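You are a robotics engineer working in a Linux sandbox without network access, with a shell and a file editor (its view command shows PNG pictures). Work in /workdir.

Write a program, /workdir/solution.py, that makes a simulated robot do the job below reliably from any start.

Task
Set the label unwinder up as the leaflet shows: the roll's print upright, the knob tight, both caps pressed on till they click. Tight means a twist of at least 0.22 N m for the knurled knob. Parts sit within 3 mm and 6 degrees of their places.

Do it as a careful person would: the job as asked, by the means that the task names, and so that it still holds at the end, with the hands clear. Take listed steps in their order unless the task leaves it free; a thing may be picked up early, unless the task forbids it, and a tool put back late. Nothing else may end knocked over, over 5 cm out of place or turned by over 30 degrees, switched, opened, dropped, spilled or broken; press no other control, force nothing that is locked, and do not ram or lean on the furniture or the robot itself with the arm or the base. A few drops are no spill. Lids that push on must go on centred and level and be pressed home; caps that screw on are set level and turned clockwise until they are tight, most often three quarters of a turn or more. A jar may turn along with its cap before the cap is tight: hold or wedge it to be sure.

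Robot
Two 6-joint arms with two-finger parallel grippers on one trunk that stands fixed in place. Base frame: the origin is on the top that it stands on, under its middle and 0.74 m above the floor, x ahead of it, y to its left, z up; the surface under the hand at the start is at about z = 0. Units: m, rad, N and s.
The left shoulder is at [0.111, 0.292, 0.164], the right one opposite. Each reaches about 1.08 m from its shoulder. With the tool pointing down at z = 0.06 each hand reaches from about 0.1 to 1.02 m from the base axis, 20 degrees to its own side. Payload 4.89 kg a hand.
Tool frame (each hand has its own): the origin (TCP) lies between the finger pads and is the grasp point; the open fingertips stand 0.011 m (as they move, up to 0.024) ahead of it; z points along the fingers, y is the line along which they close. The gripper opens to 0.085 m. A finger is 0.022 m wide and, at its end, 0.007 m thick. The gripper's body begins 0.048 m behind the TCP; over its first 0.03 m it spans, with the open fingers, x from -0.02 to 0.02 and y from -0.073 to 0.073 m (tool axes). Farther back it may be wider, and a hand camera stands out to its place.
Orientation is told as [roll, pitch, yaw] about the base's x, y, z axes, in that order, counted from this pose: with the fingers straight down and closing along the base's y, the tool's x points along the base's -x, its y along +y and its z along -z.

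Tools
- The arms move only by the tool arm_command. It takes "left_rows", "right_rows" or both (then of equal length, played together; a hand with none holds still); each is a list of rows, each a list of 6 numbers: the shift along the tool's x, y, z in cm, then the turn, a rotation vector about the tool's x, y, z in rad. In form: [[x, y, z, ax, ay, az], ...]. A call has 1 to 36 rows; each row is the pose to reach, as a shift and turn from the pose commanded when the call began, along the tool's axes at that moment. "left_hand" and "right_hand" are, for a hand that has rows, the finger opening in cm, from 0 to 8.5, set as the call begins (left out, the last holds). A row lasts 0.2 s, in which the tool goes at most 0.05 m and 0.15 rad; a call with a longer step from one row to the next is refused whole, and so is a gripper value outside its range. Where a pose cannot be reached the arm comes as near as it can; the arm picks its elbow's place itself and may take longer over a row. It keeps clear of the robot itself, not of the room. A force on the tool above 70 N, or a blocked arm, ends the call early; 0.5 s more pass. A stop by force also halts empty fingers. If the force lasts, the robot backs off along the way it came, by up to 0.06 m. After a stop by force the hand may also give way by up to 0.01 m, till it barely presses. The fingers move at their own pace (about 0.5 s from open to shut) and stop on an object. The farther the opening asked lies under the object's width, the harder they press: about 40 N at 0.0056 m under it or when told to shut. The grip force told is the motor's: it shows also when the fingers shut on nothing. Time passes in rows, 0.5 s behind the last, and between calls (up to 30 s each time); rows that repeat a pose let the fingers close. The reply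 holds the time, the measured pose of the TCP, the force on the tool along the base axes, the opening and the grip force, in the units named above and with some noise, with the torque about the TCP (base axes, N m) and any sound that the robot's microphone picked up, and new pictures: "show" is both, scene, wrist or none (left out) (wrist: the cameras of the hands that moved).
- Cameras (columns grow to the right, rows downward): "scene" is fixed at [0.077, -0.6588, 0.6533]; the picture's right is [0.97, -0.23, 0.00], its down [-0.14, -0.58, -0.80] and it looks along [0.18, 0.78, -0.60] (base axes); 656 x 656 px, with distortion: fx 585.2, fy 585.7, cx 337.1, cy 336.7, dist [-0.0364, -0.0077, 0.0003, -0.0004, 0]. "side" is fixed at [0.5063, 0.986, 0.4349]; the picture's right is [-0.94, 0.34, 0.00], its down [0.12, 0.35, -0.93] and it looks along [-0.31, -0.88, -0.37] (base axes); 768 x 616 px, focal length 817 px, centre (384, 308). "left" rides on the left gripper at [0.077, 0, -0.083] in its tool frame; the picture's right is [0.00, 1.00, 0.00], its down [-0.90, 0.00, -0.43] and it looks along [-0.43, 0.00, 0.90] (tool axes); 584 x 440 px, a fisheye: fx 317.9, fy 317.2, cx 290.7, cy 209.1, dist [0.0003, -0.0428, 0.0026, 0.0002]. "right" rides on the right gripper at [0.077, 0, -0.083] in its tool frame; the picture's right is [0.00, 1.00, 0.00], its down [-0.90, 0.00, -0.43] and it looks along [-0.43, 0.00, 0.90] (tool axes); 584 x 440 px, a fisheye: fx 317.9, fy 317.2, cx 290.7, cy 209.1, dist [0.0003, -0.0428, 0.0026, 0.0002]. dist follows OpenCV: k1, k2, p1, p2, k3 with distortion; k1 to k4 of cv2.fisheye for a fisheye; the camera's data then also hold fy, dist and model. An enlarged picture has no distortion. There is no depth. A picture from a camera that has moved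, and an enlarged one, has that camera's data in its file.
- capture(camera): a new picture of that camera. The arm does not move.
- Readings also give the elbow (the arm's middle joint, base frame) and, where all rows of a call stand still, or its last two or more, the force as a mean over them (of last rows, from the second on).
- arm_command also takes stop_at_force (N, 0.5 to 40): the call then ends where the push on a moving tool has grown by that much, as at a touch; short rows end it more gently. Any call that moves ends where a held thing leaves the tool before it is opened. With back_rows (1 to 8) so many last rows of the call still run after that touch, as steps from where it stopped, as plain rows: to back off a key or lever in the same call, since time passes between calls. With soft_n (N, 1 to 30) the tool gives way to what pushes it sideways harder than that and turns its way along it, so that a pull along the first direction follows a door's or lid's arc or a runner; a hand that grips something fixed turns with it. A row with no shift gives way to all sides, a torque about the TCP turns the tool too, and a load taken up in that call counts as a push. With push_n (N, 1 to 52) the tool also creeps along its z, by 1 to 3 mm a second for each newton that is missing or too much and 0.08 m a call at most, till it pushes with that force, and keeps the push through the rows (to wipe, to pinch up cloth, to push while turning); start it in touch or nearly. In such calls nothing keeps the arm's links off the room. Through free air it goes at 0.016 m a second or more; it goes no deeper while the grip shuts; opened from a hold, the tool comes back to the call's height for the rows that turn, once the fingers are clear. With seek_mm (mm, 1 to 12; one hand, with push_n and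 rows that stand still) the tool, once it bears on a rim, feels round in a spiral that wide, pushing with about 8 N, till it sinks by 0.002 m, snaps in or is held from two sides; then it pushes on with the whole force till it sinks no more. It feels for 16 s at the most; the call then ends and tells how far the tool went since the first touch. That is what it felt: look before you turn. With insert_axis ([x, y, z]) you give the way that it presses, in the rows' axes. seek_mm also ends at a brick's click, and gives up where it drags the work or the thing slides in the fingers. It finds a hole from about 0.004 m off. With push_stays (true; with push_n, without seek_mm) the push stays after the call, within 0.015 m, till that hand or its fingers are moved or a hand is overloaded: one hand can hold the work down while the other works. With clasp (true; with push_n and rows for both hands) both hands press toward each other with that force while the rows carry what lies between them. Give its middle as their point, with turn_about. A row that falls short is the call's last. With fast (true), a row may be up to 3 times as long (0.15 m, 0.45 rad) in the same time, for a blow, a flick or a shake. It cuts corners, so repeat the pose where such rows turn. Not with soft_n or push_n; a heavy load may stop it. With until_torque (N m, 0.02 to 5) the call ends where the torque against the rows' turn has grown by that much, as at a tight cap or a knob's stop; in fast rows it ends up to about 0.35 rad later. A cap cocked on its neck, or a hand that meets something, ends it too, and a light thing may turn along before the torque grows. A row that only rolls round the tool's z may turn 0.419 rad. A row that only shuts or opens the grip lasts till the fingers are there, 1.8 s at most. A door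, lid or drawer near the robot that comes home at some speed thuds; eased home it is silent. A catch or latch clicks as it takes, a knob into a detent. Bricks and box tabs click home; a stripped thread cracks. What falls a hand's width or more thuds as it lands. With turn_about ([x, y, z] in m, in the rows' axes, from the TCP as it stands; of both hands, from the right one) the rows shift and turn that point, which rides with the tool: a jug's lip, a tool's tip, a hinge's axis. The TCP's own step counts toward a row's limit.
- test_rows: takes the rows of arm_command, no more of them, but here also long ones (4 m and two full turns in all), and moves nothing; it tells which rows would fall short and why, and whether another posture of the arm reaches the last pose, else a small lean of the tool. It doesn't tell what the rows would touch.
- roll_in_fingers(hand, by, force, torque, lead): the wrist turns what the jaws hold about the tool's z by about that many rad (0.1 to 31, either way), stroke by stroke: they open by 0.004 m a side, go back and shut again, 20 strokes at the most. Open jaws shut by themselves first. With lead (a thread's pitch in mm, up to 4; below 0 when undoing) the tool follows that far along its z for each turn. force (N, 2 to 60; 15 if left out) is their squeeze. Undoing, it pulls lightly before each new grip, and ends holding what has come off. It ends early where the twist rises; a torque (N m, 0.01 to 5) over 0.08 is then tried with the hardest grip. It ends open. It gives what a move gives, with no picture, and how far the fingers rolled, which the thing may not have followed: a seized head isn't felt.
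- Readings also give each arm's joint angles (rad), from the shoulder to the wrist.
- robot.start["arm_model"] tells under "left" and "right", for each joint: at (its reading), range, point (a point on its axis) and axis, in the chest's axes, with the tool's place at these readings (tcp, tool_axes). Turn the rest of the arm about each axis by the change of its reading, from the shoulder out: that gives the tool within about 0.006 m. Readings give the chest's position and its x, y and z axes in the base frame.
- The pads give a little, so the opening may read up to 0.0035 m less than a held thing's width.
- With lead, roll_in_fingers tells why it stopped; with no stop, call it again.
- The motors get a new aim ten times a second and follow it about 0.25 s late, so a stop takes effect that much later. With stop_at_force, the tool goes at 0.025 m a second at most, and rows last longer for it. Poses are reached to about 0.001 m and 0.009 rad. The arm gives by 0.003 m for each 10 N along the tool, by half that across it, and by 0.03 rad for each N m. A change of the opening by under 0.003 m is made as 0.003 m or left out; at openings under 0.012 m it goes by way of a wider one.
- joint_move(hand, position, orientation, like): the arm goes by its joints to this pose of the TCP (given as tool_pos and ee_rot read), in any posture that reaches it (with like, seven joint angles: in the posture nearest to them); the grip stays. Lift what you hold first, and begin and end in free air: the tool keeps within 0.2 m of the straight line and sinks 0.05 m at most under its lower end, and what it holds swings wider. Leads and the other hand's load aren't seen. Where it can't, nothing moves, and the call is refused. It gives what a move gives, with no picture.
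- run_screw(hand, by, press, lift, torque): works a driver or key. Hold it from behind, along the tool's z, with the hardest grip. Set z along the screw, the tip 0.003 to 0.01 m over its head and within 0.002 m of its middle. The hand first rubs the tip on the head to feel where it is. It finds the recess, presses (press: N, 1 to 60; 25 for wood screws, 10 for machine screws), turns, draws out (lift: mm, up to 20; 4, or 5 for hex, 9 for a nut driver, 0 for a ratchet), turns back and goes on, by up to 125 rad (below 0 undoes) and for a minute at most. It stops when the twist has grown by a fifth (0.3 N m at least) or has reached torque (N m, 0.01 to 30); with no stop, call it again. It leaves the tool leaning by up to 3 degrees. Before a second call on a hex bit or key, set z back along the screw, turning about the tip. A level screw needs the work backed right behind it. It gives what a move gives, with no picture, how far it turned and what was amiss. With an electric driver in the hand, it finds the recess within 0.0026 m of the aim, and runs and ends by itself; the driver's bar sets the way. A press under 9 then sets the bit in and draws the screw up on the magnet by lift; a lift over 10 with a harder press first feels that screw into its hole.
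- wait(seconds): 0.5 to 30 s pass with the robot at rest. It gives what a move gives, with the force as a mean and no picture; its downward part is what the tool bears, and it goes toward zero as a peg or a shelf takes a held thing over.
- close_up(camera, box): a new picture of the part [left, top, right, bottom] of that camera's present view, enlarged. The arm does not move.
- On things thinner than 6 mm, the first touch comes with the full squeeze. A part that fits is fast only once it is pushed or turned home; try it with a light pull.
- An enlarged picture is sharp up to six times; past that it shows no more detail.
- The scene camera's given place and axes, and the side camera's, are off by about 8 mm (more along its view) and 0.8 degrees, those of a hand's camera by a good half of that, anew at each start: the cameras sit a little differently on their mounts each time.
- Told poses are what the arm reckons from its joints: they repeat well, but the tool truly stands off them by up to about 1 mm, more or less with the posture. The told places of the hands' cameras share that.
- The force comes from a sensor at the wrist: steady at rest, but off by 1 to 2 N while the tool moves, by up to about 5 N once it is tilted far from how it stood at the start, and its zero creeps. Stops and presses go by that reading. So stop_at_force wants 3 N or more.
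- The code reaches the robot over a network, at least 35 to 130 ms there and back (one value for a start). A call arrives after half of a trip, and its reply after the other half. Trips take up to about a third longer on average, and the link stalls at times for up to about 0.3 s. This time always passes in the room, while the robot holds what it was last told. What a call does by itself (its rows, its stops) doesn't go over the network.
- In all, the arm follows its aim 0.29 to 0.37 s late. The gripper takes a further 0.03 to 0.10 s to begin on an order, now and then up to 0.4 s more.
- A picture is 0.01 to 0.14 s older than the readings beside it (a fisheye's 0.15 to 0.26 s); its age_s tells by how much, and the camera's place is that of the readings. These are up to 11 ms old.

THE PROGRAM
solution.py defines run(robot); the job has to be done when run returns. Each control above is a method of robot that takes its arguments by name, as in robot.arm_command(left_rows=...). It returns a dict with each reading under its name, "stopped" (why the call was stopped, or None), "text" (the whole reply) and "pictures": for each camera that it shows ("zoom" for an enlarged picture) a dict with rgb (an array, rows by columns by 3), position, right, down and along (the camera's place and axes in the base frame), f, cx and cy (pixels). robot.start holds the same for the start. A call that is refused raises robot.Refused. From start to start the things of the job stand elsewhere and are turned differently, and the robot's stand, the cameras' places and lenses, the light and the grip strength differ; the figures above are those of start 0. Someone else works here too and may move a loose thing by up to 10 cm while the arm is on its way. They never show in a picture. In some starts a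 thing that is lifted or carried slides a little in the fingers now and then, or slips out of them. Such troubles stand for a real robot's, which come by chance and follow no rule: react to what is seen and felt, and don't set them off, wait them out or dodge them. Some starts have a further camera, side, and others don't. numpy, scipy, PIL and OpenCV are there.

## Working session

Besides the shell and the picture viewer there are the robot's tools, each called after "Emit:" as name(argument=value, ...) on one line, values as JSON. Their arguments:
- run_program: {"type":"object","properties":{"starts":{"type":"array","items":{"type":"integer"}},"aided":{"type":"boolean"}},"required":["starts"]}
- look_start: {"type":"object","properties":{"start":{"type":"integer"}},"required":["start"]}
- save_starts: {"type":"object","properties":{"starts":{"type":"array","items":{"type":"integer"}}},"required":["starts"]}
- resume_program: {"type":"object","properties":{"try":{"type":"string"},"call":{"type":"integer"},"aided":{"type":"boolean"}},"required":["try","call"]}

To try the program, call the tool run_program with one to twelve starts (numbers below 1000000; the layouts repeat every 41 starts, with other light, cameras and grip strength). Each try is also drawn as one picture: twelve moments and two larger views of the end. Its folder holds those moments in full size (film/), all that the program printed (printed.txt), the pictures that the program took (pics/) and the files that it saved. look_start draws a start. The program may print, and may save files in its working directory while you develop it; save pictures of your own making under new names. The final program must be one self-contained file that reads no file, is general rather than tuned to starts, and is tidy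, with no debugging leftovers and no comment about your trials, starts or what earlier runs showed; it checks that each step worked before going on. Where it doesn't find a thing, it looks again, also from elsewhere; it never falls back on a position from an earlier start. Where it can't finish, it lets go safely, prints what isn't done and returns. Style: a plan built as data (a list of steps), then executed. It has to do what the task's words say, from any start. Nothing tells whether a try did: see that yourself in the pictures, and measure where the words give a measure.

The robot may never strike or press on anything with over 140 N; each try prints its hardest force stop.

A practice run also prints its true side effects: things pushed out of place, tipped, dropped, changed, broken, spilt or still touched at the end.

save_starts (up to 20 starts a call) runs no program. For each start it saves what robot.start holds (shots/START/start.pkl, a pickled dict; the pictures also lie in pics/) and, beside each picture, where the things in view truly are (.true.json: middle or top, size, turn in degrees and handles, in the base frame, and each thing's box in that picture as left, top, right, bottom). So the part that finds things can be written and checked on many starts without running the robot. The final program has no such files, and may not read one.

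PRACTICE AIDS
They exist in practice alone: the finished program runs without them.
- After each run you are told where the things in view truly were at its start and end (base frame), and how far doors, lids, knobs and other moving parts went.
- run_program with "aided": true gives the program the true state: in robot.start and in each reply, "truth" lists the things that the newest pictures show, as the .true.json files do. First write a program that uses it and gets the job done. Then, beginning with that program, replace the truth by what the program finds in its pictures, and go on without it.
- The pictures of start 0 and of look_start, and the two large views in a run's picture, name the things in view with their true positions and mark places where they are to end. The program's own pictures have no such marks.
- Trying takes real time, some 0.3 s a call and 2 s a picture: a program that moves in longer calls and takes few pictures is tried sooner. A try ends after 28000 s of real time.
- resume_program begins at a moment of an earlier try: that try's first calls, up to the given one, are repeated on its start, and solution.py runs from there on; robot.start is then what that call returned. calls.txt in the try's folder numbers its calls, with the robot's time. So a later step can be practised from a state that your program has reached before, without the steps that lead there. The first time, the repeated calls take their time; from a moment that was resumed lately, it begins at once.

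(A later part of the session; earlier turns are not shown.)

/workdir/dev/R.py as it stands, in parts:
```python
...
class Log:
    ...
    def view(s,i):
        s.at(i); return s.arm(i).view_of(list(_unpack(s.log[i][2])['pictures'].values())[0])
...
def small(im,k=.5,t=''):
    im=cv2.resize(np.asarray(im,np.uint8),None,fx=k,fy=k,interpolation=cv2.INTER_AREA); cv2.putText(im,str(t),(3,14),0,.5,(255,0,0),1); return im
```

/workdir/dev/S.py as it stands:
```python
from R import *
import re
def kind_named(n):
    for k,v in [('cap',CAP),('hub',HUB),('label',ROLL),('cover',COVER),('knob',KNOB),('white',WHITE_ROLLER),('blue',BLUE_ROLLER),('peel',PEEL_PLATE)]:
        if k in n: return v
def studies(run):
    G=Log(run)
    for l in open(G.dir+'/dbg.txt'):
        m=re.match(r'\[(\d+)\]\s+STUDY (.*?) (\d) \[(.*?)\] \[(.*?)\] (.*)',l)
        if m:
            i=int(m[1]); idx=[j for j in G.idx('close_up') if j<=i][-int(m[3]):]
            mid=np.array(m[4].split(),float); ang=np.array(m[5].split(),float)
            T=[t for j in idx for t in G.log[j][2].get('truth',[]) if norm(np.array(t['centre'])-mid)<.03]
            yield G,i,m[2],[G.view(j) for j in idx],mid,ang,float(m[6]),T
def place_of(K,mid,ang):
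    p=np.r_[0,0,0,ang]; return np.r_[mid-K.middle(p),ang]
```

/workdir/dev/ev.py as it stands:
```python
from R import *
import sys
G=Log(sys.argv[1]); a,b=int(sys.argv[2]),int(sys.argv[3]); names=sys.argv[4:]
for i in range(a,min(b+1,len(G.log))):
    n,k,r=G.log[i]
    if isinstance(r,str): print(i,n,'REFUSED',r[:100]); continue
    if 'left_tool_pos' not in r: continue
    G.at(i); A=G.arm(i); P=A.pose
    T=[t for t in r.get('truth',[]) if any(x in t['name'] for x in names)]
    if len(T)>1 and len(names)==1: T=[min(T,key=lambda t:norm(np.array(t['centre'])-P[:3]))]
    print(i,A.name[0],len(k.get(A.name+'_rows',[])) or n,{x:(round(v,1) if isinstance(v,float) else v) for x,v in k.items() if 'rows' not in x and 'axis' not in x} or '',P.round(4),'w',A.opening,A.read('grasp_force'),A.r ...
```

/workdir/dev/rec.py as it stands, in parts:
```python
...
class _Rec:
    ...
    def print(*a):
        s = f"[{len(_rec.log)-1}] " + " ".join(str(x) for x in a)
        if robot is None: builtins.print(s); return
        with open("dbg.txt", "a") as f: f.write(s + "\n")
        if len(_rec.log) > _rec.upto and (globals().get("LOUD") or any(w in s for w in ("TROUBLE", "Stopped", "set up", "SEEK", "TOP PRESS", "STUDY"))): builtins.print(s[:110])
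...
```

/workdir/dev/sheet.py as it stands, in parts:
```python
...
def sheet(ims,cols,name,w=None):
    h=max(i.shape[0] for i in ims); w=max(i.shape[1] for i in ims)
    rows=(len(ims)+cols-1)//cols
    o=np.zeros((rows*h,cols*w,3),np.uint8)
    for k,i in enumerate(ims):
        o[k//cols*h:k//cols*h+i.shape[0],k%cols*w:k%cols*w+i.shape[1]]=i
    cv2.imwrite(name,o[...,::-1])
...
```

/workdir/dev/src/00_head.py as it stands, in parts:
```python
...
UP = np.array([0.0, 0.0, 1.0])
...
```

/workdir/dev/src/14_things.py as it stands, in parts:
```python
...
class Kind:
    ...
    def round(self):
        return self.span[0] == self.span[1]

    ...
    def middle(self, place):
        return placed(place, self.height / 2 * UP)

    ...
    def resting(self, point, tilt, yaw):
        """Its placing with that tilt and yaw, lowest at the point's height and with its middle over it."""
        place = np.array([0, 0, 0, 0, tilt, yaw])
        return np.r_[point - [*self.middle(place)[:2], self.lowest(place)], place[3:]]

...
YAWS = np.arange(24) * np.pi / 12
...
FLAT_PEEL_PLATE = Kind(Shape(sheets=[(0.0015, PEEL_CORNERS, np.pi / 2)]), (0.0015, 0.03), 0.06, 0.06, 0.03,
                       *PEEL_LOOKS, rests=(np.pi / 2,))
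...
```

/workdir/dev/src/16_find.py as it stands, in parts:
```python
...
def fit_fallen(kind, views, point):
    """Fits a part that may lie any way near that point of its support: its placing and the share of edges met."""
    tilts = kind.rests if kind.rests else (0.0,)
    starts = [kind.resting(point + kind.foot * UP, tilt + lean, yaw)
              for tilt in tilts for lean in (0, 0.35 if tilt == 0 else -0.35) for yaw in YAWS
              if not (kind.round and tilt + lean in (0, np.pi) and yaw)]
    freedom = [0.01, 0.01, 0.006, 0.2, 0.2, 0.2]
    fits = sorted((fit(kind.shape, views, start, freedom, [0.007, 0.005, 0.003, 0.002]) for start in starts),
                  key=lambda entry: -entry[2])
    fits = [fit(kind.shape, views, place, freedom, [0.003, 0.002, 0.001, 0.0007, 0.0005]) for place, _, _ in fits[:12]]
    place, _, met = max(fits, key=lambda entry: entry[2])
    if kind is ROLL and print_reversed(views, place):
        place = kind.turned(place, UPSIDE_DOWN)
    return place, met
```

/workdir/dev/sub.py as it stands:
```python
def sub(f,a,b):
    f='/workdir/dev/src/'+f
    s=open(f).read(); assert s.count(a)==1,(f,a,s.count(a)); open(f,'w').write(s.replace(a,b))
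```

Emit:
run_program(starts=[10,11,12,15,18,22,23,26,27], aided=true)

```text
start 10: the program ran to its end; ended at 643 s after 309 calls; force stops 0; side effects: none; picture: runs/024_start10/film.png
truly, at the start (base frame, m): hub flange middle [0.133, -0.09, 0.025], turned 102.0 degrees; basil label roll middle [0.163, 0.196, 0.023], turned -91.0 degrees; cover flange middle [0.363, 0.282, 0.009], turned -146.0 degrees; guide roller middle [0.407, -0.163, 0.025], turned -16.0 degrees; guide roller middle [0.103, -0.187, 0.025], turned 52.0 degrees; peel plate middle [0.333, -0.204, 0.036], turned -101.0 degrees; knurled knob middle [0.202, 0.395, 0.009], turned -155.0 degrees; retaining cap middle [0.195, -0.188, 0.008], turned -155.0 degrees; retaining cap middle [0.411, 0.056, 0.008], turned -100.0 degrees; leaflet middle [0.556, 0.051, 0.133], turned -90.0 degrees; plate stand middle [0.333, -0.204, 0.008], turned -101.0 degrees
truly, at the end (base frame, m): hub flange middle [0.284, 0.07, 0.041], turned 72.0 degrees; basil label roll middle [0.285, 0.071, 0.042], turned -107.0 degrees; cover flange middle [0.285, 0.07, 0.075], turned -146.0 degrees; guide roller middle [0.325, -0.025, 0.041], turned -75.0 degrees; guide roller middle [0.25, -0.056, 0.041], turned 66.0 degrees; peel plate middle [0.285, -0.107, 0.04], turned 0.0 degrees; knurled knob middle [0.285, 0.07, 0.092], turned 32.0 degrees; retaining cap middle [0.325, -0.025, 0.075], turned -141.0 degrees; retaining cap middle [0.25, -0.055, 0.075], turned -86.0 degrees
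[293] TROUBLE the peel plate does not show at its seat
[298] TROUBLE the peel plate does not show at its seat
[304] The label unwinder is set up.

start 11: the program ran to its end; ended at 626 s after 288 calls; force stops 0; side effects: none; picture: runs/024_start11/film.png
truly, at the start (base frame, m): hub flange middle [0.146, 0.258, 0.025], turned 147.0 degrees; basil label roll middle [0.337, 0.221, 0.023], turned -105.0 degrees; cover flange middle [0.403, 0.361, 0.009], turned 164.0 degrees; guide roller middle [0.043, -0.077, 0.025], turned 172.0 degrees; guide roller middle [0.129, -0.069, 0.025], turned 32.0 degrees; peel plate middle [0.376, -0.189, 0.036], turned -119.0 degrees; knurled knob middle [0.262, 0.361, 0.009], turned -130.0 degrees; retaining cap middle [0.412, -0.082, 0.008], turned -51.0 degrees; retaining cap middle [0.279, -0.179, 0.008], turned -140.0 degrees; leaflet middle [0.56, 0.067, 0.133], turned -88.0 degrees; plate stand middle [0.376, -0.189, 0.008], turned -119.0 degrees
truly, at the end (base frame, m): hub flange middle [0.284, 0.07, 0.041], turned 132.0 degrees; basil label roll middle [0.284, 0.071, 0.042], turned -104.0 degrees; cover flange middle [0.285, 0.07, 0.075], turned 170.0 degrees; guide roller middle [0.325, -0.025, 0.041], turned 58.0 degrees; guide roller middle [0.25, -0.054, 0.041], turned 1.0 degrees; peel plate middle [0.285, -0.107, 0.04], turned 180.0 degrees; knurled knob middle [0.285, 0.07, 0.092], turned -172.0 degrees; retaining cap middle [0.325, -0.025, 0.075], turned -6.0 degrees; retaining cap middle [0.25, -0.055, 0.075], turned 159.0 degrees
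[143]    STUDY cover flange 4 [0.4527 0.4212 0.0094] [0.0059 0.0029 3.1852] 0.66
[284] The label unwinder is set up.

start 12: the program ran to its end; ended at 733 s after 331 calls; force stops 0; side effects: none; picture: runs/024_start12/film.png
truly, at the start (base frame, m): hub flange middle [0.243, 0.264, 0.025], turned -82.0 degrees; basil label roll middle [0.067, 0.17, 0.023], turned -30.0 degrees; cover flange middle [0.298, 0.414, 0.009], turned -166.0 degrees; guide roller middle [0.181, -0.062, 0.025], turned -1.0 degrees; guide roller middle [0.202, -0.257, 0.025], turned -169.0 degrees; peel plate middle [0.412, -0.263, 0.036], turned -78.0 degrees; knurled knob middle [0.096, 0.075, 0.009], turned -77.0 degrees; retaining cap middle [0.077, 0.001, 0.008], turned 104.0 degrees; retaining cap middle [0.231, -0.202, 0.008], turned 12.0 degrees; leaflet middle [0.528, 0.034, 0.133], turned -79.0 degrees; plate stand middle [0.412, -0.263, 0.008], turned -78.0 degrees
truly, at the end (base frame, m): hub flange middle [0.285, 0.07, 0.041], turned -97.0 degrees; basil label roll middle [0.285, 0.071, 0.042], turned -60.0 degrees; cover flange middle [0.285, 0.07, 0.075], turned 179.0 degrees; guide roller middle [0.325, -0.025, 0.041], turned -56.0 degrees; guide roller middle [0.251, -0.055, 0.041], turned -139.0 degrees; peel plate middle [0.285, -0.107, 0.04], turned 0.0 degrees; knurled knob middle [0.285, 0.07, 0.092], turned -169.0 degrees; retaining cap middle [0.325, -0.025, 0.075], turned -96.0 degrees; retaining cap middle [0.25, -0.055, 0.075], turned 27.0 degrees
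[248]    STUDY blue roller's cap 4 [0.0771 0.0004 0.0083] [-0.0042 -0.0001  3.9313] 0.74
[290]    STUDY blue roller's cap 4 [0.1511 0.006  0.0085] [-0.0039  0.0112  0.5309] 0.89
[327] The label unwinder is set up.

start 15: the program ran to its end; ended at 789 s after 382 calls; force stops 0; side effects: none; picture: runs/024_start15/film.png
truly, at the start (base frame, m): hub flange middle [0.362, 0.55, 0.025], turned 34.0 degrees; basil label roll middle [0.24, 0.597, 0.023], turned -22.0 degrees; cover flange middle [0.173, 0.73, 0.009], turned -154.0 degrees; guide roller middle [0.286, 0.024, 0.025], turned -79.0 degrees; guide roller middle [0.128, 0.231, 0.025], turned -11.0 degrees; peel plate middle [0.348, 0.102, 0.036], turned -102.0 degrees; knurled knob middle [0.278, 0.743, 0.009], turned 159.0 degrees; retaining cap middle [0.14, 0.314, 0.008], turned -2.0 degrees; retaining cap middle [0.407, 0.226, 0.008], turned -150.0 degrees; plate stand middle [0.348, 0.102, 0.008], turned -102.0 degrees; thick roller middle [0.26, -0.092, 0.03], turned -90.0 degrees; thinnest roller middle [0.26, -0.15, 0.03], turned -90.0 degrees; thumb nut middle [0.385, -0.165, 0.009], turned -90.0 degrees; thickest roller middle [0.26, -0.208, 0.03], turned -90.0 degrees; roller rack middle [0.26, -0.18, 0.017], turned -90.0 degrees
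truly, at the end (base frame, m): hub flange middle [0.285, 0.37, 0.041], turned -19.0 degrees; basil label roll middle [0.285, 0.371, 0.042], turned -90.0 degrees; cover flange middle [0.285, 0.37, 0.075], turned 85.0 degrees; guide roller middle [0.325, 0.275, 0.041], turned -35.0 degrees; guide roller middle [0.25, 0.245, 0.041], turned 3.0 degrees; peel plate middle [0.285, 0.193, 0.04], turned 180.0 degrees; knurled knob middle [0.285, 0.37, 0.092], turned 21.0 degrees; retaining cap middle [0.325, 0.275, 0.075], turned -29.0 degrees; retaining cap middle [0.25, 0.245, 0.075], turned -121.0 degrees
[87] TROUBLE the left arm was stopped on its way: stopped in row 7 (left hand): the held thing left the tool; 
[113]    STUDY hub flange 4 [0.3622 0.5487 0.0248] [-0.0025  0.0004  0.0009] 0.64
[142] TROUBLE the left arm was stopped on its way: stopped in row 7 (left hand): the held thing left the tool;
[168]    STUDY label roll 4 [0.2432 0.6065 0.0228] [ 0.0015 -0.0049  0.03  ] 0.9
[374]    SEEK 2.8 stopped in row 3 (right hand): it sank and bears again, or is held from two sides; the comma
[378] The label unwinder is set up.

start 18: the program ran to its end; ended at 1097 s after 523 calls; force stops 0; side effects: none; picture: runs/024_start18/film.png
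truly, at the start (base frame, m): hub flange middle [0.14, 0.09, 0.025], turned -120.0 degrees; basil label roll middle [0.313, 0.432, 0.023], turned -165.0 degrees; cover flange middle [0.398, 0.267, 0.009], turned -103.0 degrees; guide roller middle [0.296, -0.141, 0.025], turned -87.0 degrees; guide roller middle [0.385, -0.005, 0.025], turned -137.0 degrees; peel plate middle [0.309, -0.233, 0.036], turned -106.0 degrees; knurled knob middle [0.12, 0.285, 0.009], turned 111.0 degrees; retaining cap middle [0.405, 0.151, 0.008], turned -156.0 degrees; retaining cap middle [0.397, -0.113, 0.008], turned -57.0 degrees; leaflet middle [0.576, 0.073, 0.133], turned -91.0 degrees
truly, at the end (base frame, m): hub flange middle [0.285, 0.12, 0.041], turned -150.0 degrees; basil label roll middle [0.285, 0.119, 0.042], turned -180.0 degrees; cover flange middle [0.285, 0.12, 0.075], turned -102.0 degrees; guide roller middle [0.325, 0.024, 0.041], turned -87.0 degrees; guide roller middle [0.25, -0.006, 0.041], turned -61.0 degrees; peel plate middle [0.285, -0.057, 0.04], turned -90.0 degrees; knurled knob middle [0.285, 0.12, 0.092], turned 67.0 degrees; retaining cap middle [0.25, -0.005, 0.075], turned -148.0 degrees; retaining cap middle [0.325, 0.025, 0.075], turned 19.0 degrees
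[140] TROUBLE the right arm was stopped on its way: stopped in row 6 (right hand): the held thing left the too
[166]    STUDY knob 4 [0.139  0.3215 0.0093] [0.0151 3.1509 5.2231] 0.81
[209]    STUDY knob 4 [0.1531 0.269  0.0175] [0.0034 1.5756 3.4337] 0.73
[251]    STUDY knob 4 [0.1236 0.2669 0.0089] [ 0.0192 -0.0049  4.9767] 0.65
[345]    STUDY white roller's cap 4 [0.4496 0.2074 0.009 ] [-0.001   0.0049  4.1931] 0.86
[393] TROUBLE the right arm was stopped on its way: stopped in row 7 (right hand): the held thing left the too
[419]    STUDY peel plate 4 [ 0.3045 -0.2974 -0.0019] [0.347  1.8162 5.9179] 0.33
[433]    STUDY peel plate 4 [ 0.3049 -0.2987  0.0007] [0.2277 1.7829 5.9626] 0.35
[447]    STUDY peel plate 4 [ 0.3076 -0.2984 -0.0015] [-0.3795  1.5925  2.9233] 0.29
[500]    STUDY peel plate 4 [ 0.3085 -0.2946  0.0188] [-0.0043  0.9308  4.4864] 0.77
[519] The label unwinder is set up.

start 22: the program ran to its end; ended at 594 s after 271 calls; force stops 0; side effects: none; picture: runs/024_start22/film.png
truly, at the start (base frame, m): hub flange middle [0.118, 0.176, 0.025], turned 6.0 degrees; basil label roll middle [0.216, 0.344, 0.023], turned 34.0 degrees; cover flange middle [0.345, 0.272, 0.009], turned -72.0 degrees; guide roller middle [0.095, -0.293, 0.025], turned 66.0 degrees; guide roller middle [0.394, -0.179, 0.025], turned -132.0 degrees; peel plate middle [0.268, -0.232, 0.036], turned -86.0 degrees; knurled knob middle [0.133, 0.296, 0.009], turned -51.0 degrees; retaining cap middle [0.098, -0.021, 0.008], turned 148.0 degrees; retaining cap middle [0.464, -0.234, 0.008], turned 63.0 degrees; leaflet middle [0.568, 0.086, 0.133], turned -93.0 degrees; plate stand middle [0.268, -0.232, 0.008], turned -86.0 degrees
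truly, at the end (base frame, m): hub flange middle [0.286, 0.07, 0.041], turned -8.0 degrees; basil label roll middle [0.286, 0.071, 0.042], turned 19.0 degrees; cover flange middle [0.285, 0.069, 0.075], turned -71.0 degrees; guide roller middle [0.326, -0.025, 0.041], turned -70.0 degrees; guide roller middle [0.25, -0.055, 0.041], turned -72.0 degrees; peel plate middle [0.285, -0.107, 0.04], turned 0.0 degrees; knurled knob middle [0.285, 0.07, 0.092], turned -115.0 degrees; retaining cap middle [0.325, -0.025, 0.075], turned 88.0 degrees; retaining cap middle [0.25, -0.055, 0.075], turned 62.0 degrees
[267] The label unwinder is set up.

start 23: the program ran to its end; ended at 749 s after 368 calls; force stops 0; side effects: none; picture: runs/024_start23/film.png
truly, at the start (base frame, m): hub flange middle [0.101, 0.118, 0.025], turned -33.0 degrees; basil label roll middle [0.182, 0.395, 0.023], turned 98.0 degrees; cover flange middle [0.412, 0.31, 0.009], turned -165.0 degrees; guide roller middle [0.255, -0.187, 0.025], turned 141.0 degrees; guide roller middle [0.169, -0.031, 0.025], turned -121.0 degrees; peel plate middle [0.327, -0.196, 0.036], turned -91.0 degrees; knurled knob middle [0.235, 0.317, 0.009], turned 142.0 degrees; retaining cap middle [0.11, -0.048, 0.008], turned -71.0 degrees; retaining cap middle [0.091, -0.169, 0.008], turned 69.0 degrees; leaflet middle [0.57, -0.055, 0.133], turned -90.0 degrees; plate stand middle [0.327, -0.196, 0.008], turned -91.0 degrees; thumb nut middle [0.385, -0.465, 0.009], turned -90.0 degrees; thick roller middle [0.26, -0.392, 0.03], turned -90.0 degrees; thinnest roller middle [0.26, -0.45, 0.03], turned -90.0 degrees; thumb nut middle [0.385, -0.545, 0.009], turned -90.0 degrees;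 roller rack middle [0.26, -0.48, 0.017], turned -90.0 degrees
truly, at the end (base frame, m): hub flange middle [0.285, 0.07, 0.041], turned -18.0 degrees; basil label roll middle [0.286, 0.071, 0.042], turned -22.0 degrees; cover flange middle [0.285, 0.071, 0.075], turned -166.0 degrees; guide roller middle [0.325, -0.025, 0.041], turned 81.0 degrees; guide roller middle [0.25, -0.055, 0.041], turned -75.0 degrees; peel plate middle [0.285, -0.107, 0.04], turned 180.0 degrees; knurled knob middle [0.285, 0.07, 0.092], turned 99.0 degrees; retaining cap middle [0.25, -0.055, 0.075], turned -130.0 degrees; retaining cap middle [0.325, -0.025, 0.075], turned 86.0 degrees
[141]    STUDY label roll 4 [0.1827 0.3954 0.023 ] [-0.     -0.0022  2.9047] 0.9
[201]    STUDY label roll 4 [0.1494 0.306  0.023 ] [ 0.0058 -0.0003 -1.0128] 0.91
[364] The label unwinder is set up.

start 26: the program ran to its end; ended at 700 s after 330 calls; force stops 0; side effects: none; picture: runs/024_start26/film.png
truly, at the start (base frame, m): hub flange middle [0.46, 0.545, 0.025], turned -128.0 degrees; basil label roll middle [0.246, 0.359, 0.023], turned -133.0 degrees; cover flange middle [0.396, 0.375, 0.009], turned -128.0 degrees; guide roller middle [0.236, 0.026, 0.025], turned -25.0 degrees; guide roller middle [0.139, 0.11, 0.025], turned -78.0 degrees; peel plate middle [0.463, -0.058, 0.036], turned -126.0 degrees; knurled knob middle [0.198, 0.249, 0.009], turned -16.0 degrees; retaining cap middle [0.135, -0.12, 0.008], turned 137.0 degrees; retaining cap middle [0.058, 0.066, 0.008], turned -30.0 degrees; plate stand middle [0.463, -0.058, 0.008], turned -126.0 degrees; leaflet middle [0.608, 0.219, 0.133], turned -84.0 degrees; thick roller middle [0.31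, -0.242, 0.03], turned -90.0 degrees
truly, at the end (base frame, m): hub flange middle [0.335, 0.22, 0.041], turned 180.0 degrees; basil label roll middle [0.335, 0.219, 0.042], turned -149.0 degrees; cover flange middle [0.335, 0.219, 0.075], turned -92.0 degrees; guide roller middle [0.375, 0.124, 0.041], turned 49.0 degrees; guide roller middle [0.3, 0.094, 0.041], turned -79.0 degrees; peel plate middle [0.335, 0.043, 0.04], turned 180.0 degrees; knurled knob middle [0.335, 0.22, 0.092], turned -56.0 degrees; retaining cap middle [0.3, 0.095, 0.075], turned 121.0 degrees; retaining cap middle [0.375, 0.125, 0.075], turned 180.0 degrees
[110]    STUDY hub flange 4 [0.5447 0.5447 0.0247] [-0.0006 -0.0014  0.0368] 0.62
[162] TROUBLE the cover flange did not come into the fingers
[188]    STUDY cover flange 4 [0.3961 0.3738 0.0086] [0.0004 0.0034 1.6114] 0.68
[326] The label unwinder is set up.

start 27: the program ran to its end; ended at 770 s after 351 calls; force stops 0; side effects: none; picture: runs/024_start27/film.png
truly, at the start (base frame, m): hub flange middle [0.159, 0.296, 0.025], turned 65.0 degrees; basil label roll middle [0.211, 0.448, 0.023], turned -5.0 degrees; cover flange middle [0.425, 0.369, 0.009], turned -78.0 degrees; guide roller middle [0.176, -0.102, 0.025], turned -92.0 degrees; guide roller middle [0.217, 0.154, 0.025], turned -22.0 degrees; peel plate middle [0.448, -0.169, 0.036], turned -81.0 degrees; knurled knob middle [0.274, 0.356, 0.009], turned -38.0 degrees; retaining cap middle [0.454, 0.069, 0.008], turned 179.0 degrees; retaining cap middle [0.176, 0.044, 0.008], turned 166.0 degrees; leaflet middle [0.617, 0.086, 0.133], turned -88.0 degrees; plate stand middle [0.448, -0.169, 0.008], turned -81.0 degrees
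truly, at the end (base frame, m): hub flange middle [0.335, 0.12, 0.041], turned 100.0 degrees; basil label roll middle [0.335, 0.12, 0.042], turned 145.0 degrees; cover flange middle [0.336, 0.12, 0.075], turned -135.0 degrees; guide roller middle [0.375, 0.025, 0.041], turned 179.0 degrees; guide roller middle [0.3, -0.004, 0.041], turned 24.0 degrees; peel plate middle [0.335, -0.057, 0.04], turned 180.0 degrees; knurled knob middle [0.335, 0.12, 0.092], turned 128.0 degrees; retaining cap middle [0.375, 0.025, 0.075], turned -120.0 degrees; retaining cap middle [0.3, -0.005, 0.075], turned 151.0 degrees
[103]    STUDY hub flange 4 [0.1584 0.2974 0.0251] [0.0029 0.0003 0.0575] 0.7
[120]    SEEK 0.2 None
[199]    STUDY cover flange 4 [0.4261 0.431  0.0094] [ 0.0048 -0.0019  3.9595] 0.66
[264]    SEEK -0.2 stopped in row 3 (right hand): it sank and bears again, or is held from two sides; the comm
[343]    SEEK 1.5 stopped in row 3 (right hand): it sank and bears again, or is held from two sides; the comma
[347] The label unwinder is set up.
```

```bash
cd /workdir/runs; w(){ echo "== $1"; awk -F'[][]' -v a=$2 -v b=$3 '$2>=a && $2<=b' 024_start$1/dbg.txt | grep -v traces | cut -c1-150; }; w 10 286 304; w 12 215 250 | head -5; w 23 100 142 | tail -4; w 26 150 163; w 27 0 125; w 27 255 266; w 27 338 347; w 15 368 378; cd ../dev; python3 ev.py 024_start27 117 120 hub | cut -c1-200;  python3 ev.py 024_start27 262 264 guide | cut -c1-200; python3 ev.py 024_start27 341 344 peel | cut -c1-200; python3 ev.py 024_start15 372 375 peel | cut -c1-200
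```

```text
== 10
[288]    hold [-0.5  0.   0.1] 0.2 0.4 [0.68 0.2  0.55] 
[290]    lower True -0.1 None
[293]    at seat [-2.2  0.   4.7 -2.9  7.   0. ] 0.97
[293] TROUBLE the peel plate does not show at its seat
[296] peel plate left [ 0.2843 -0.108   0.0659 -0.0017  0.    ] [ 0.      0.     -0.0017] stages 0
[297]    at seat [-1.2  0.2  3.8 -3.7 -2.9  0. ] 0.89
[298]    at seat [-1.1  0.2  3.8 -3.4 -3.2  0. ] 0.91
[298] TROUBLE the peel plate does not show at its seat
[302] peel plate left [ 0.2843 -0.108   0.0659 -3.1433  0.    ] [0.     0.     3.1399] stages 0
[303]    at seat [-0.1 -0.1  1.6  1.9  9.2  0. ] 0.93
[304]    at seat [-0.  -0.1  1.6  1.7  8.8  0. ] 0.89
[304] The label unwinder is set up.
== 12
[215]    at seat [ 0.1 -0.5  1.4  2.4  0.9  0. ] 0.87
[218] blue roller's cap left [ 0.0845  0.0007  0.0291 -0.      0.5   ] [ 0.  0. -0.] stages 1
[220]    measure [0.0778 0.0007 0.    ] 0.89
[223]    measure [0.0778 0.0007 0.    ] 0.0
== 23
[112] label roll right [ 0.186   0.3925  0.0417  2.618  -0.5   ] [0.    0.    2.618] stages 1
[141]    STUDY label roll 4 [0.1827 0.3954 0.023 ] [-0.     -0.0022  2.9047] 0.9
== 26
[152]    at seat [ 0.5 -0.8 -0.4 -2.  -0.   0. ] 0.85
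[155] cover flange right [0.3945 0.3747 0.0284 0.7854 0.    ] [0.     0.     0.7854] stages 0
[157]    measure [0.3963 0.3739 0.7854] 0.5
[160]    measure [0.3967 0.3741 0.7854] 0.44
[161]    closed 0.0315 30.2
[162]    measure [0.3968 0.374  0.789 ] 0.34
[162] TROUBLE the cover flange did not come into the fingers
== 27
[42] SURVEY 11 [0.5198 0.084  0.     0.     0.     0.0397] [ 0.3293  0.0596 -0.      0.      0.     -1.5606]
[54] CAL left 4 [ 0.3351  0.055  -1.5718] [ 0.0025 -0.0019 -0.0041 -0.0037 -0.0091  0.    ] 0.67
[71] CAL right 4 [ 0.3345  0.0566 -1.5696] [-0.0036  0.001  -0.0002 -0.007   0.001   0.0105] 0.73
[74] hub flange right [0.159  0.2964 0.0455 1.0472 0.    ] [0.     0.     1.0472] stages 0
[76]    measure [0.1587 0.2972 1.0472] 0.66
[103]    STUDY hub flange 4 [0.1584 0.2974 0.0251] [0.0029 0.0003 0.0575] 0.7
[106] hub flange right [0.1584 0.2974 0.0455 0.1706 0.    ] [0.     0.     0.1706] stages 0
[107]    measure [0.1586 0.297  0.1706] 0.61
[110]    measure [0.1584 0.2966 0.1706] 0.48
[111]    closed 0.0244 28.6
[112]    measure [0.1582 0.2974 0.164 ] 0.54
[116]    hold [0.2 0.  0.5] 0.2 0.8 [0.86 0.71 0.8 ] 
[118]    lower True 63.0 None
[119]    hold [0.5 0.  0.6] 0.4 1.3 [0.86 0.68 0.81] SLID
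[120]    SEEK 0.2 None
[121]    lower True 0.3 None
[124]    at seat [ 0.4  0.6 -0.2 -4.2  5.3  0. ] 0.52
== 27
[255]    closed 0.0255 32.0
[256]    measure [0.2153 0.1557 0.523 ] 0.65
[260]    hold [0.8 0.  0.2] -0.0 1.0 [0.77 0.61 0.72] 
[262]    lower True 50.0 None
[263]    hold [ 0.7  0.  -0.1] 0.3 0.9 [0.77 0.66 0.75] 
[264]    SEEK -0.2 stopped in row 3 (right hand): it sank and bears again, or is held from two sides; the commanded pose is now the measured one
[265]    lower True -0.2 None
== 27
[339]    hold [-2.2 -0.   1.4] 2.8 2.0 [0.72 0.26 0.68] SLID
[341]    lower True 12.3 None
[342]    hold [-1.3  0.  -0.1] -1.5 3.1 [0.72 0.45 0.73] SLID
[343]    SEEK 1.5 stopped in row 3 (right hand): it sank and bears again, or is held from two sides; the commanded pose is now the measured one
[344]    lower True 1.3 None
[347]    at seat [-1.5  0.   2.5  7.5  4.1  0. ] 0.81
[347] The label unwinder is set up.
== 15
[370]    hold [-0.4  0.   2.7] -0.4 1.5 [0.82 0.3  0.69] SLID
[372]    lower True 2.6 None
[373]    hold [-3.9  0.   0.1] 2.6 2.1 [0.82 0.34 0.75] SLID
[374]    SEEK 2.8 stopped in row 3 (right hand): it sank and bears again, or is held from two sides; the commanded pose is now the measured one
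[375]    lower True 2.8 None
[378]    at seat [-1.3  0.   1.7  0.5 21.2  0. ] 1.0
[378] The label unwinder is set up.
117 r 4  [0.3347 0.1223 0.1477 0.782  0.009 ] w 0.0244 28.7 [-0.4 -0.8 -0.2]   ([0.335, 0.122, 0.127], 0)
118 r 19 {'stop_at_force': 8} [0.3351 0.1209 0.125  0.782  0.012 ] w 0.0244 28.6 [-0.8 -2.5 -1.2] the force on the tool changed by as   ([0.335, 0.121, 0.104], 1)
120 r 3 {'push_n': 10, 'seek_mm': 4} [0.335  0.1208 0.0616 0.782  0.01  ] w 0.0244 28.7 [-2.7 -8.4  8. ]   ([0.335, 0.121, 0.041], 0)
262 r 15 {'stop_at_force': 8} [ 0.2998 -0.0028  0.1099  1.311  -0.005 ] w 0.0255 31.9 [ 0.7 -3.2 -0.5] the force on the tool changed by as   ([0.299, -0.003, 0.091], 0)
264 r 3 {'push_n': 10, 'seek_mm': 4} [ 0.3002 -0.0039  0.0597  1.3111 -0.016 ] w 0.0255 32.0 [ 0.3 -1.6  1. ] it sank and bears again, or is held   ([0.3, -0.005, 0.041], 0)
341 r 7 {'stop_at_force': 8} [ 0.3356 -0.0556  0.0772 -0.0002 -0.053 ] w 0.0029 27.7 [-2.1 -3.1  2. ] the force on the tool changed by as   ([0.335, -0.056, 0.051], 3)
343 r 3 {'push_n': 10, 'seek_mm': 4} [ 0.335  -0.0566  0.0665 -0.0047 -0.044 ] w 0.0029 28.0 [-0.4 -1.6  1.2] it sank and bears again, or is held   ([0.334, -0.057, 0.041], 1)
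344 r 3 {'stop_at_force': 8} [ 0.3352 -0.0562  0.0663 -0.0029 -0.042 ] w 0.0029 27.6 [ 0.1 -1.6  0.2] the force on the tool changed by as   ([0.334, -0.057, 0.04], 1)
372 r 7 {'stop_at_force': 8} [0.2854 0.1931 0.0666 0.     0.004 ] w 0.0028 25.6 [0.9 1.  1.6] the force on the tool changed by as   ([0.285, 0.193, 0.04], 0)
374 r 3 {'push_n': 10, 'seek_mm': 4} [ 0.2854  0.1915  0.0666 -0.0001  0.007 ] w 0.0028 26.0 [0.2 3.4 0.8] it sank and bears again, or is held   ([0.286, 0.192, 0.04], 1)
375 r 3 {'stop_at_force': 8} [ 0.2851  0.1926  0.0667 -0.      0.002 ] w 0.0028 26.2 [0.9 1.2 1. ] the force on the tool changed by as   ([0.285, 0.193, 0.04], 0)
```

```bash
cd /workdir/dev; cat > t.py <<'E'
from S import *
ims=[]
for run,ii in (('023_start5',(765,907)),('024_start18',(500,))):
  for G,i,n,V,mid,ang,met,T in studies(run):
    if i in ii:
        print(T[:1])
        for v in (V[0],V[2]): ims.append(cv2.resize(v.rgb.astype(np.uint8),(500,400),interpolation=cv2.INTER_AREA))
sheet(ims,3,'o.png')
E
python3 t.py
```

```text
[{'name': 'peel plate', 'centre': [0.329, -0.236, 0.002], 'size': [0.06, 0.003, 0.06], 'yaw': 76.0, 'tilt': 90, 'foot_top_z': [0.0, 0.003]}]
[{'name': 'peel plate', 'centre': [0.15, -0.056, 0.002], 'size': [0.06, 0.003, 0.06], 'yaw': -165.0, 'tilt': 90, 'foot_top_z': [0.0, 0.003]}]
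[{'name': 'peel plate', 'centre': [0.308, -0.295, 0.019], 'size': [0.06, 0.003, 0.06], 'yaw': 77.0, 'tilt': 90, 'foot_top_z': [0.0, 0.038]}]
```

View /workdir/dev/o.png

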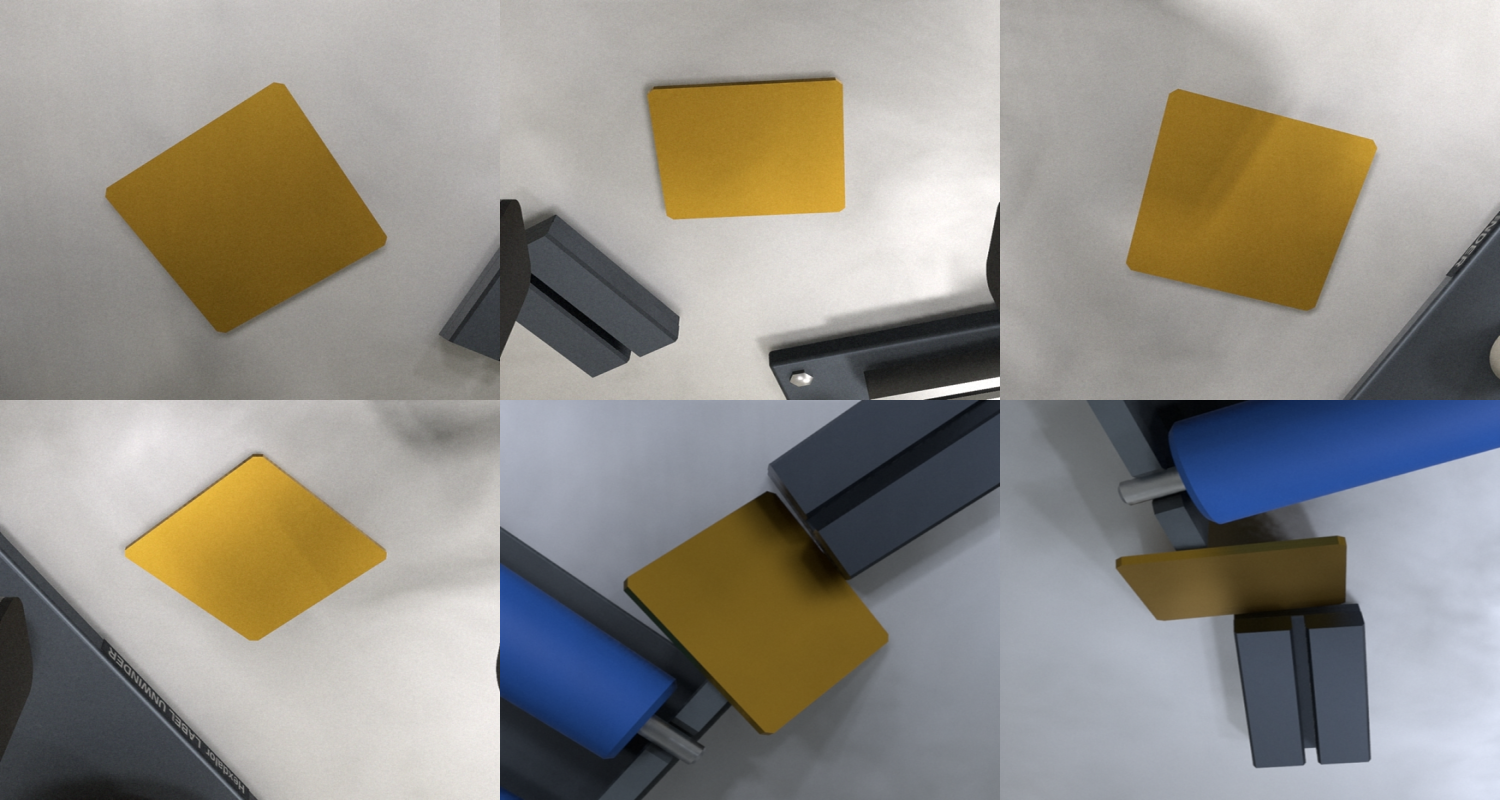

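```bash
cd /workdir/dev; python3 ev.py 024_start27 77 80 hub | cut -c1-220; python3 ev.py 024_start12 221 224 cap | cut -c1-220; python3 - <<'E'
from sub import sub
sub('16_find.py','''    tilts = kind.rests if kind.rests else (0.0,)
    starts = [kind.resting(point + kind.foot * UP, tilt + lean, yaw)
              for tilt in tilts for lean in (0, 0.35 if tilt == 0 else -0.35) for yaw in YAWS
              if not (kind.round and tilt + lean in (0, np.pi) and yaw)]
''','''    tilts = np.linspace(0, max(*kind.rests, np.pi / 8, 0), 1 + round(max(*kind.rests, np.pi / 8, 0) / (np.pi / 8)))
    starts = [kind.resting(point + kind.foot * UP, tilt, yaw)
              for tilt in tilts for yaw in (YAWS[:1] if kind.round and np.sin(tilt) < 0.1 else YAWS)]
''')
sub('16_find.py','''    tilts = np.linspace(0, max(*kind.rests, np.pi / 8, 0), 1 + round(max(*kind.rests, np.pi / 8, 0) / (np.pi / 8)))
''','''    tilts = np.arange(0, max([0.4, *kind.rests]) + 0.01, np.pi / 8)
''')
E
cat > t.py <<'E'
from S import *
ims=[]
for G,i,n,V,mid,ang,met,T in studies('024_start18'):
    if 'peel' in n:
        K=FLAT_PEEL_PLATE
        pt=np.r_[np.mean([np.array(eval(l.split('traces')[1]))[0,1:3] for l in open(G.dir+'/dbg.txt') if 'traces' in l and i-13<int(l[1:l.index(']')])<i][-1:],0),0]
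        t0=time.time(); p,m=fit_fallen(K,V,pt); print(i,met,pt,K.middle(p),p[3:],m,time.time()-t0)
G=Log('024_start12'); v=G.view(223); im=v.rgb.astype(np.uint8).copy(); cv2.drawContours(im,cv2.findContours(v.blind,cv2.RETR_LIST,1)[0],-1,(255,0,255),2)
sheet([small(im,.6),small(G.view(220).rgb,.6)],2,'o.png')
E
python3 t.py
```

```text
77 r 4  [0.1588 0.2966 0.1303 1.042  0.004 ] w 0.0452 0.0 [ 0.1 -0.5  0.3]   ([0.159, 0.296, 0.025], 0)
78 r 18 {'stop_at_force': 5} [ 0.1593  0.2972  0.0499  1.047  -0.004 ] w 0.0452 0.2 [ 0.4 -0.2  0. ]   ([0.159, 0.296, 0.025], 0)
79 r 7  [ 0.1585  0.2975  0.1307  1.047  -0.004 ] w 0.0452 0.0 [ 0.2 -0.3  0. ]   ([0.159, 0.296, 0.025], 0)
221 l 4  [0.132  0.0006 0.114  0.0019 0.497 ] w 0.0408 0.1 [-0.3 -0.4 -0.2]   ([0.077, 0.001, 0.008], 0)
222 l 21 {'stop_at_force': 5} [0.0844 0.0016 0.0299 0.001  0.506 ] w 0.0408 0.0 [-0.1 -1.  -0.2]   ([0.077, 0.001, 0.008], 0)
224 l 7  [ 0.1314  0.0002  0.1135 -0.0039  0.497 ] w 0.0408 0.1 [-0.7 -0.6 -0.8]   ([0.077, 0.001, 0.008], 0)
419 0.33 [ 0.305 -0.3    0.   ] [ 0.3078 -0.2955  0.0192] [0.0022 0.93   4.4879] 0.8864864864864865 2.8090250492095947
433 0.35 [ 0.306 -0.3    0.   ] [ 0.3078 -0.2956  0.0196] [0.0019 0.9286 4.4865] 0.8595505617977528 2.735286235809326
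447 0.29 [ 0.309 -0.302  0.   ] [ 0.3078 -0.2953  0.0194] [0.0016 0.9295 4.4856] 0.9312169312169312 2.929251194000244
500 0.77 [ 0.305 -0.299  0.   ] [ 0.3085 -0.2945  0.0187] [-0.0046  0.931   4.4864] 0.7840909090909091 3.4432740211486816
```

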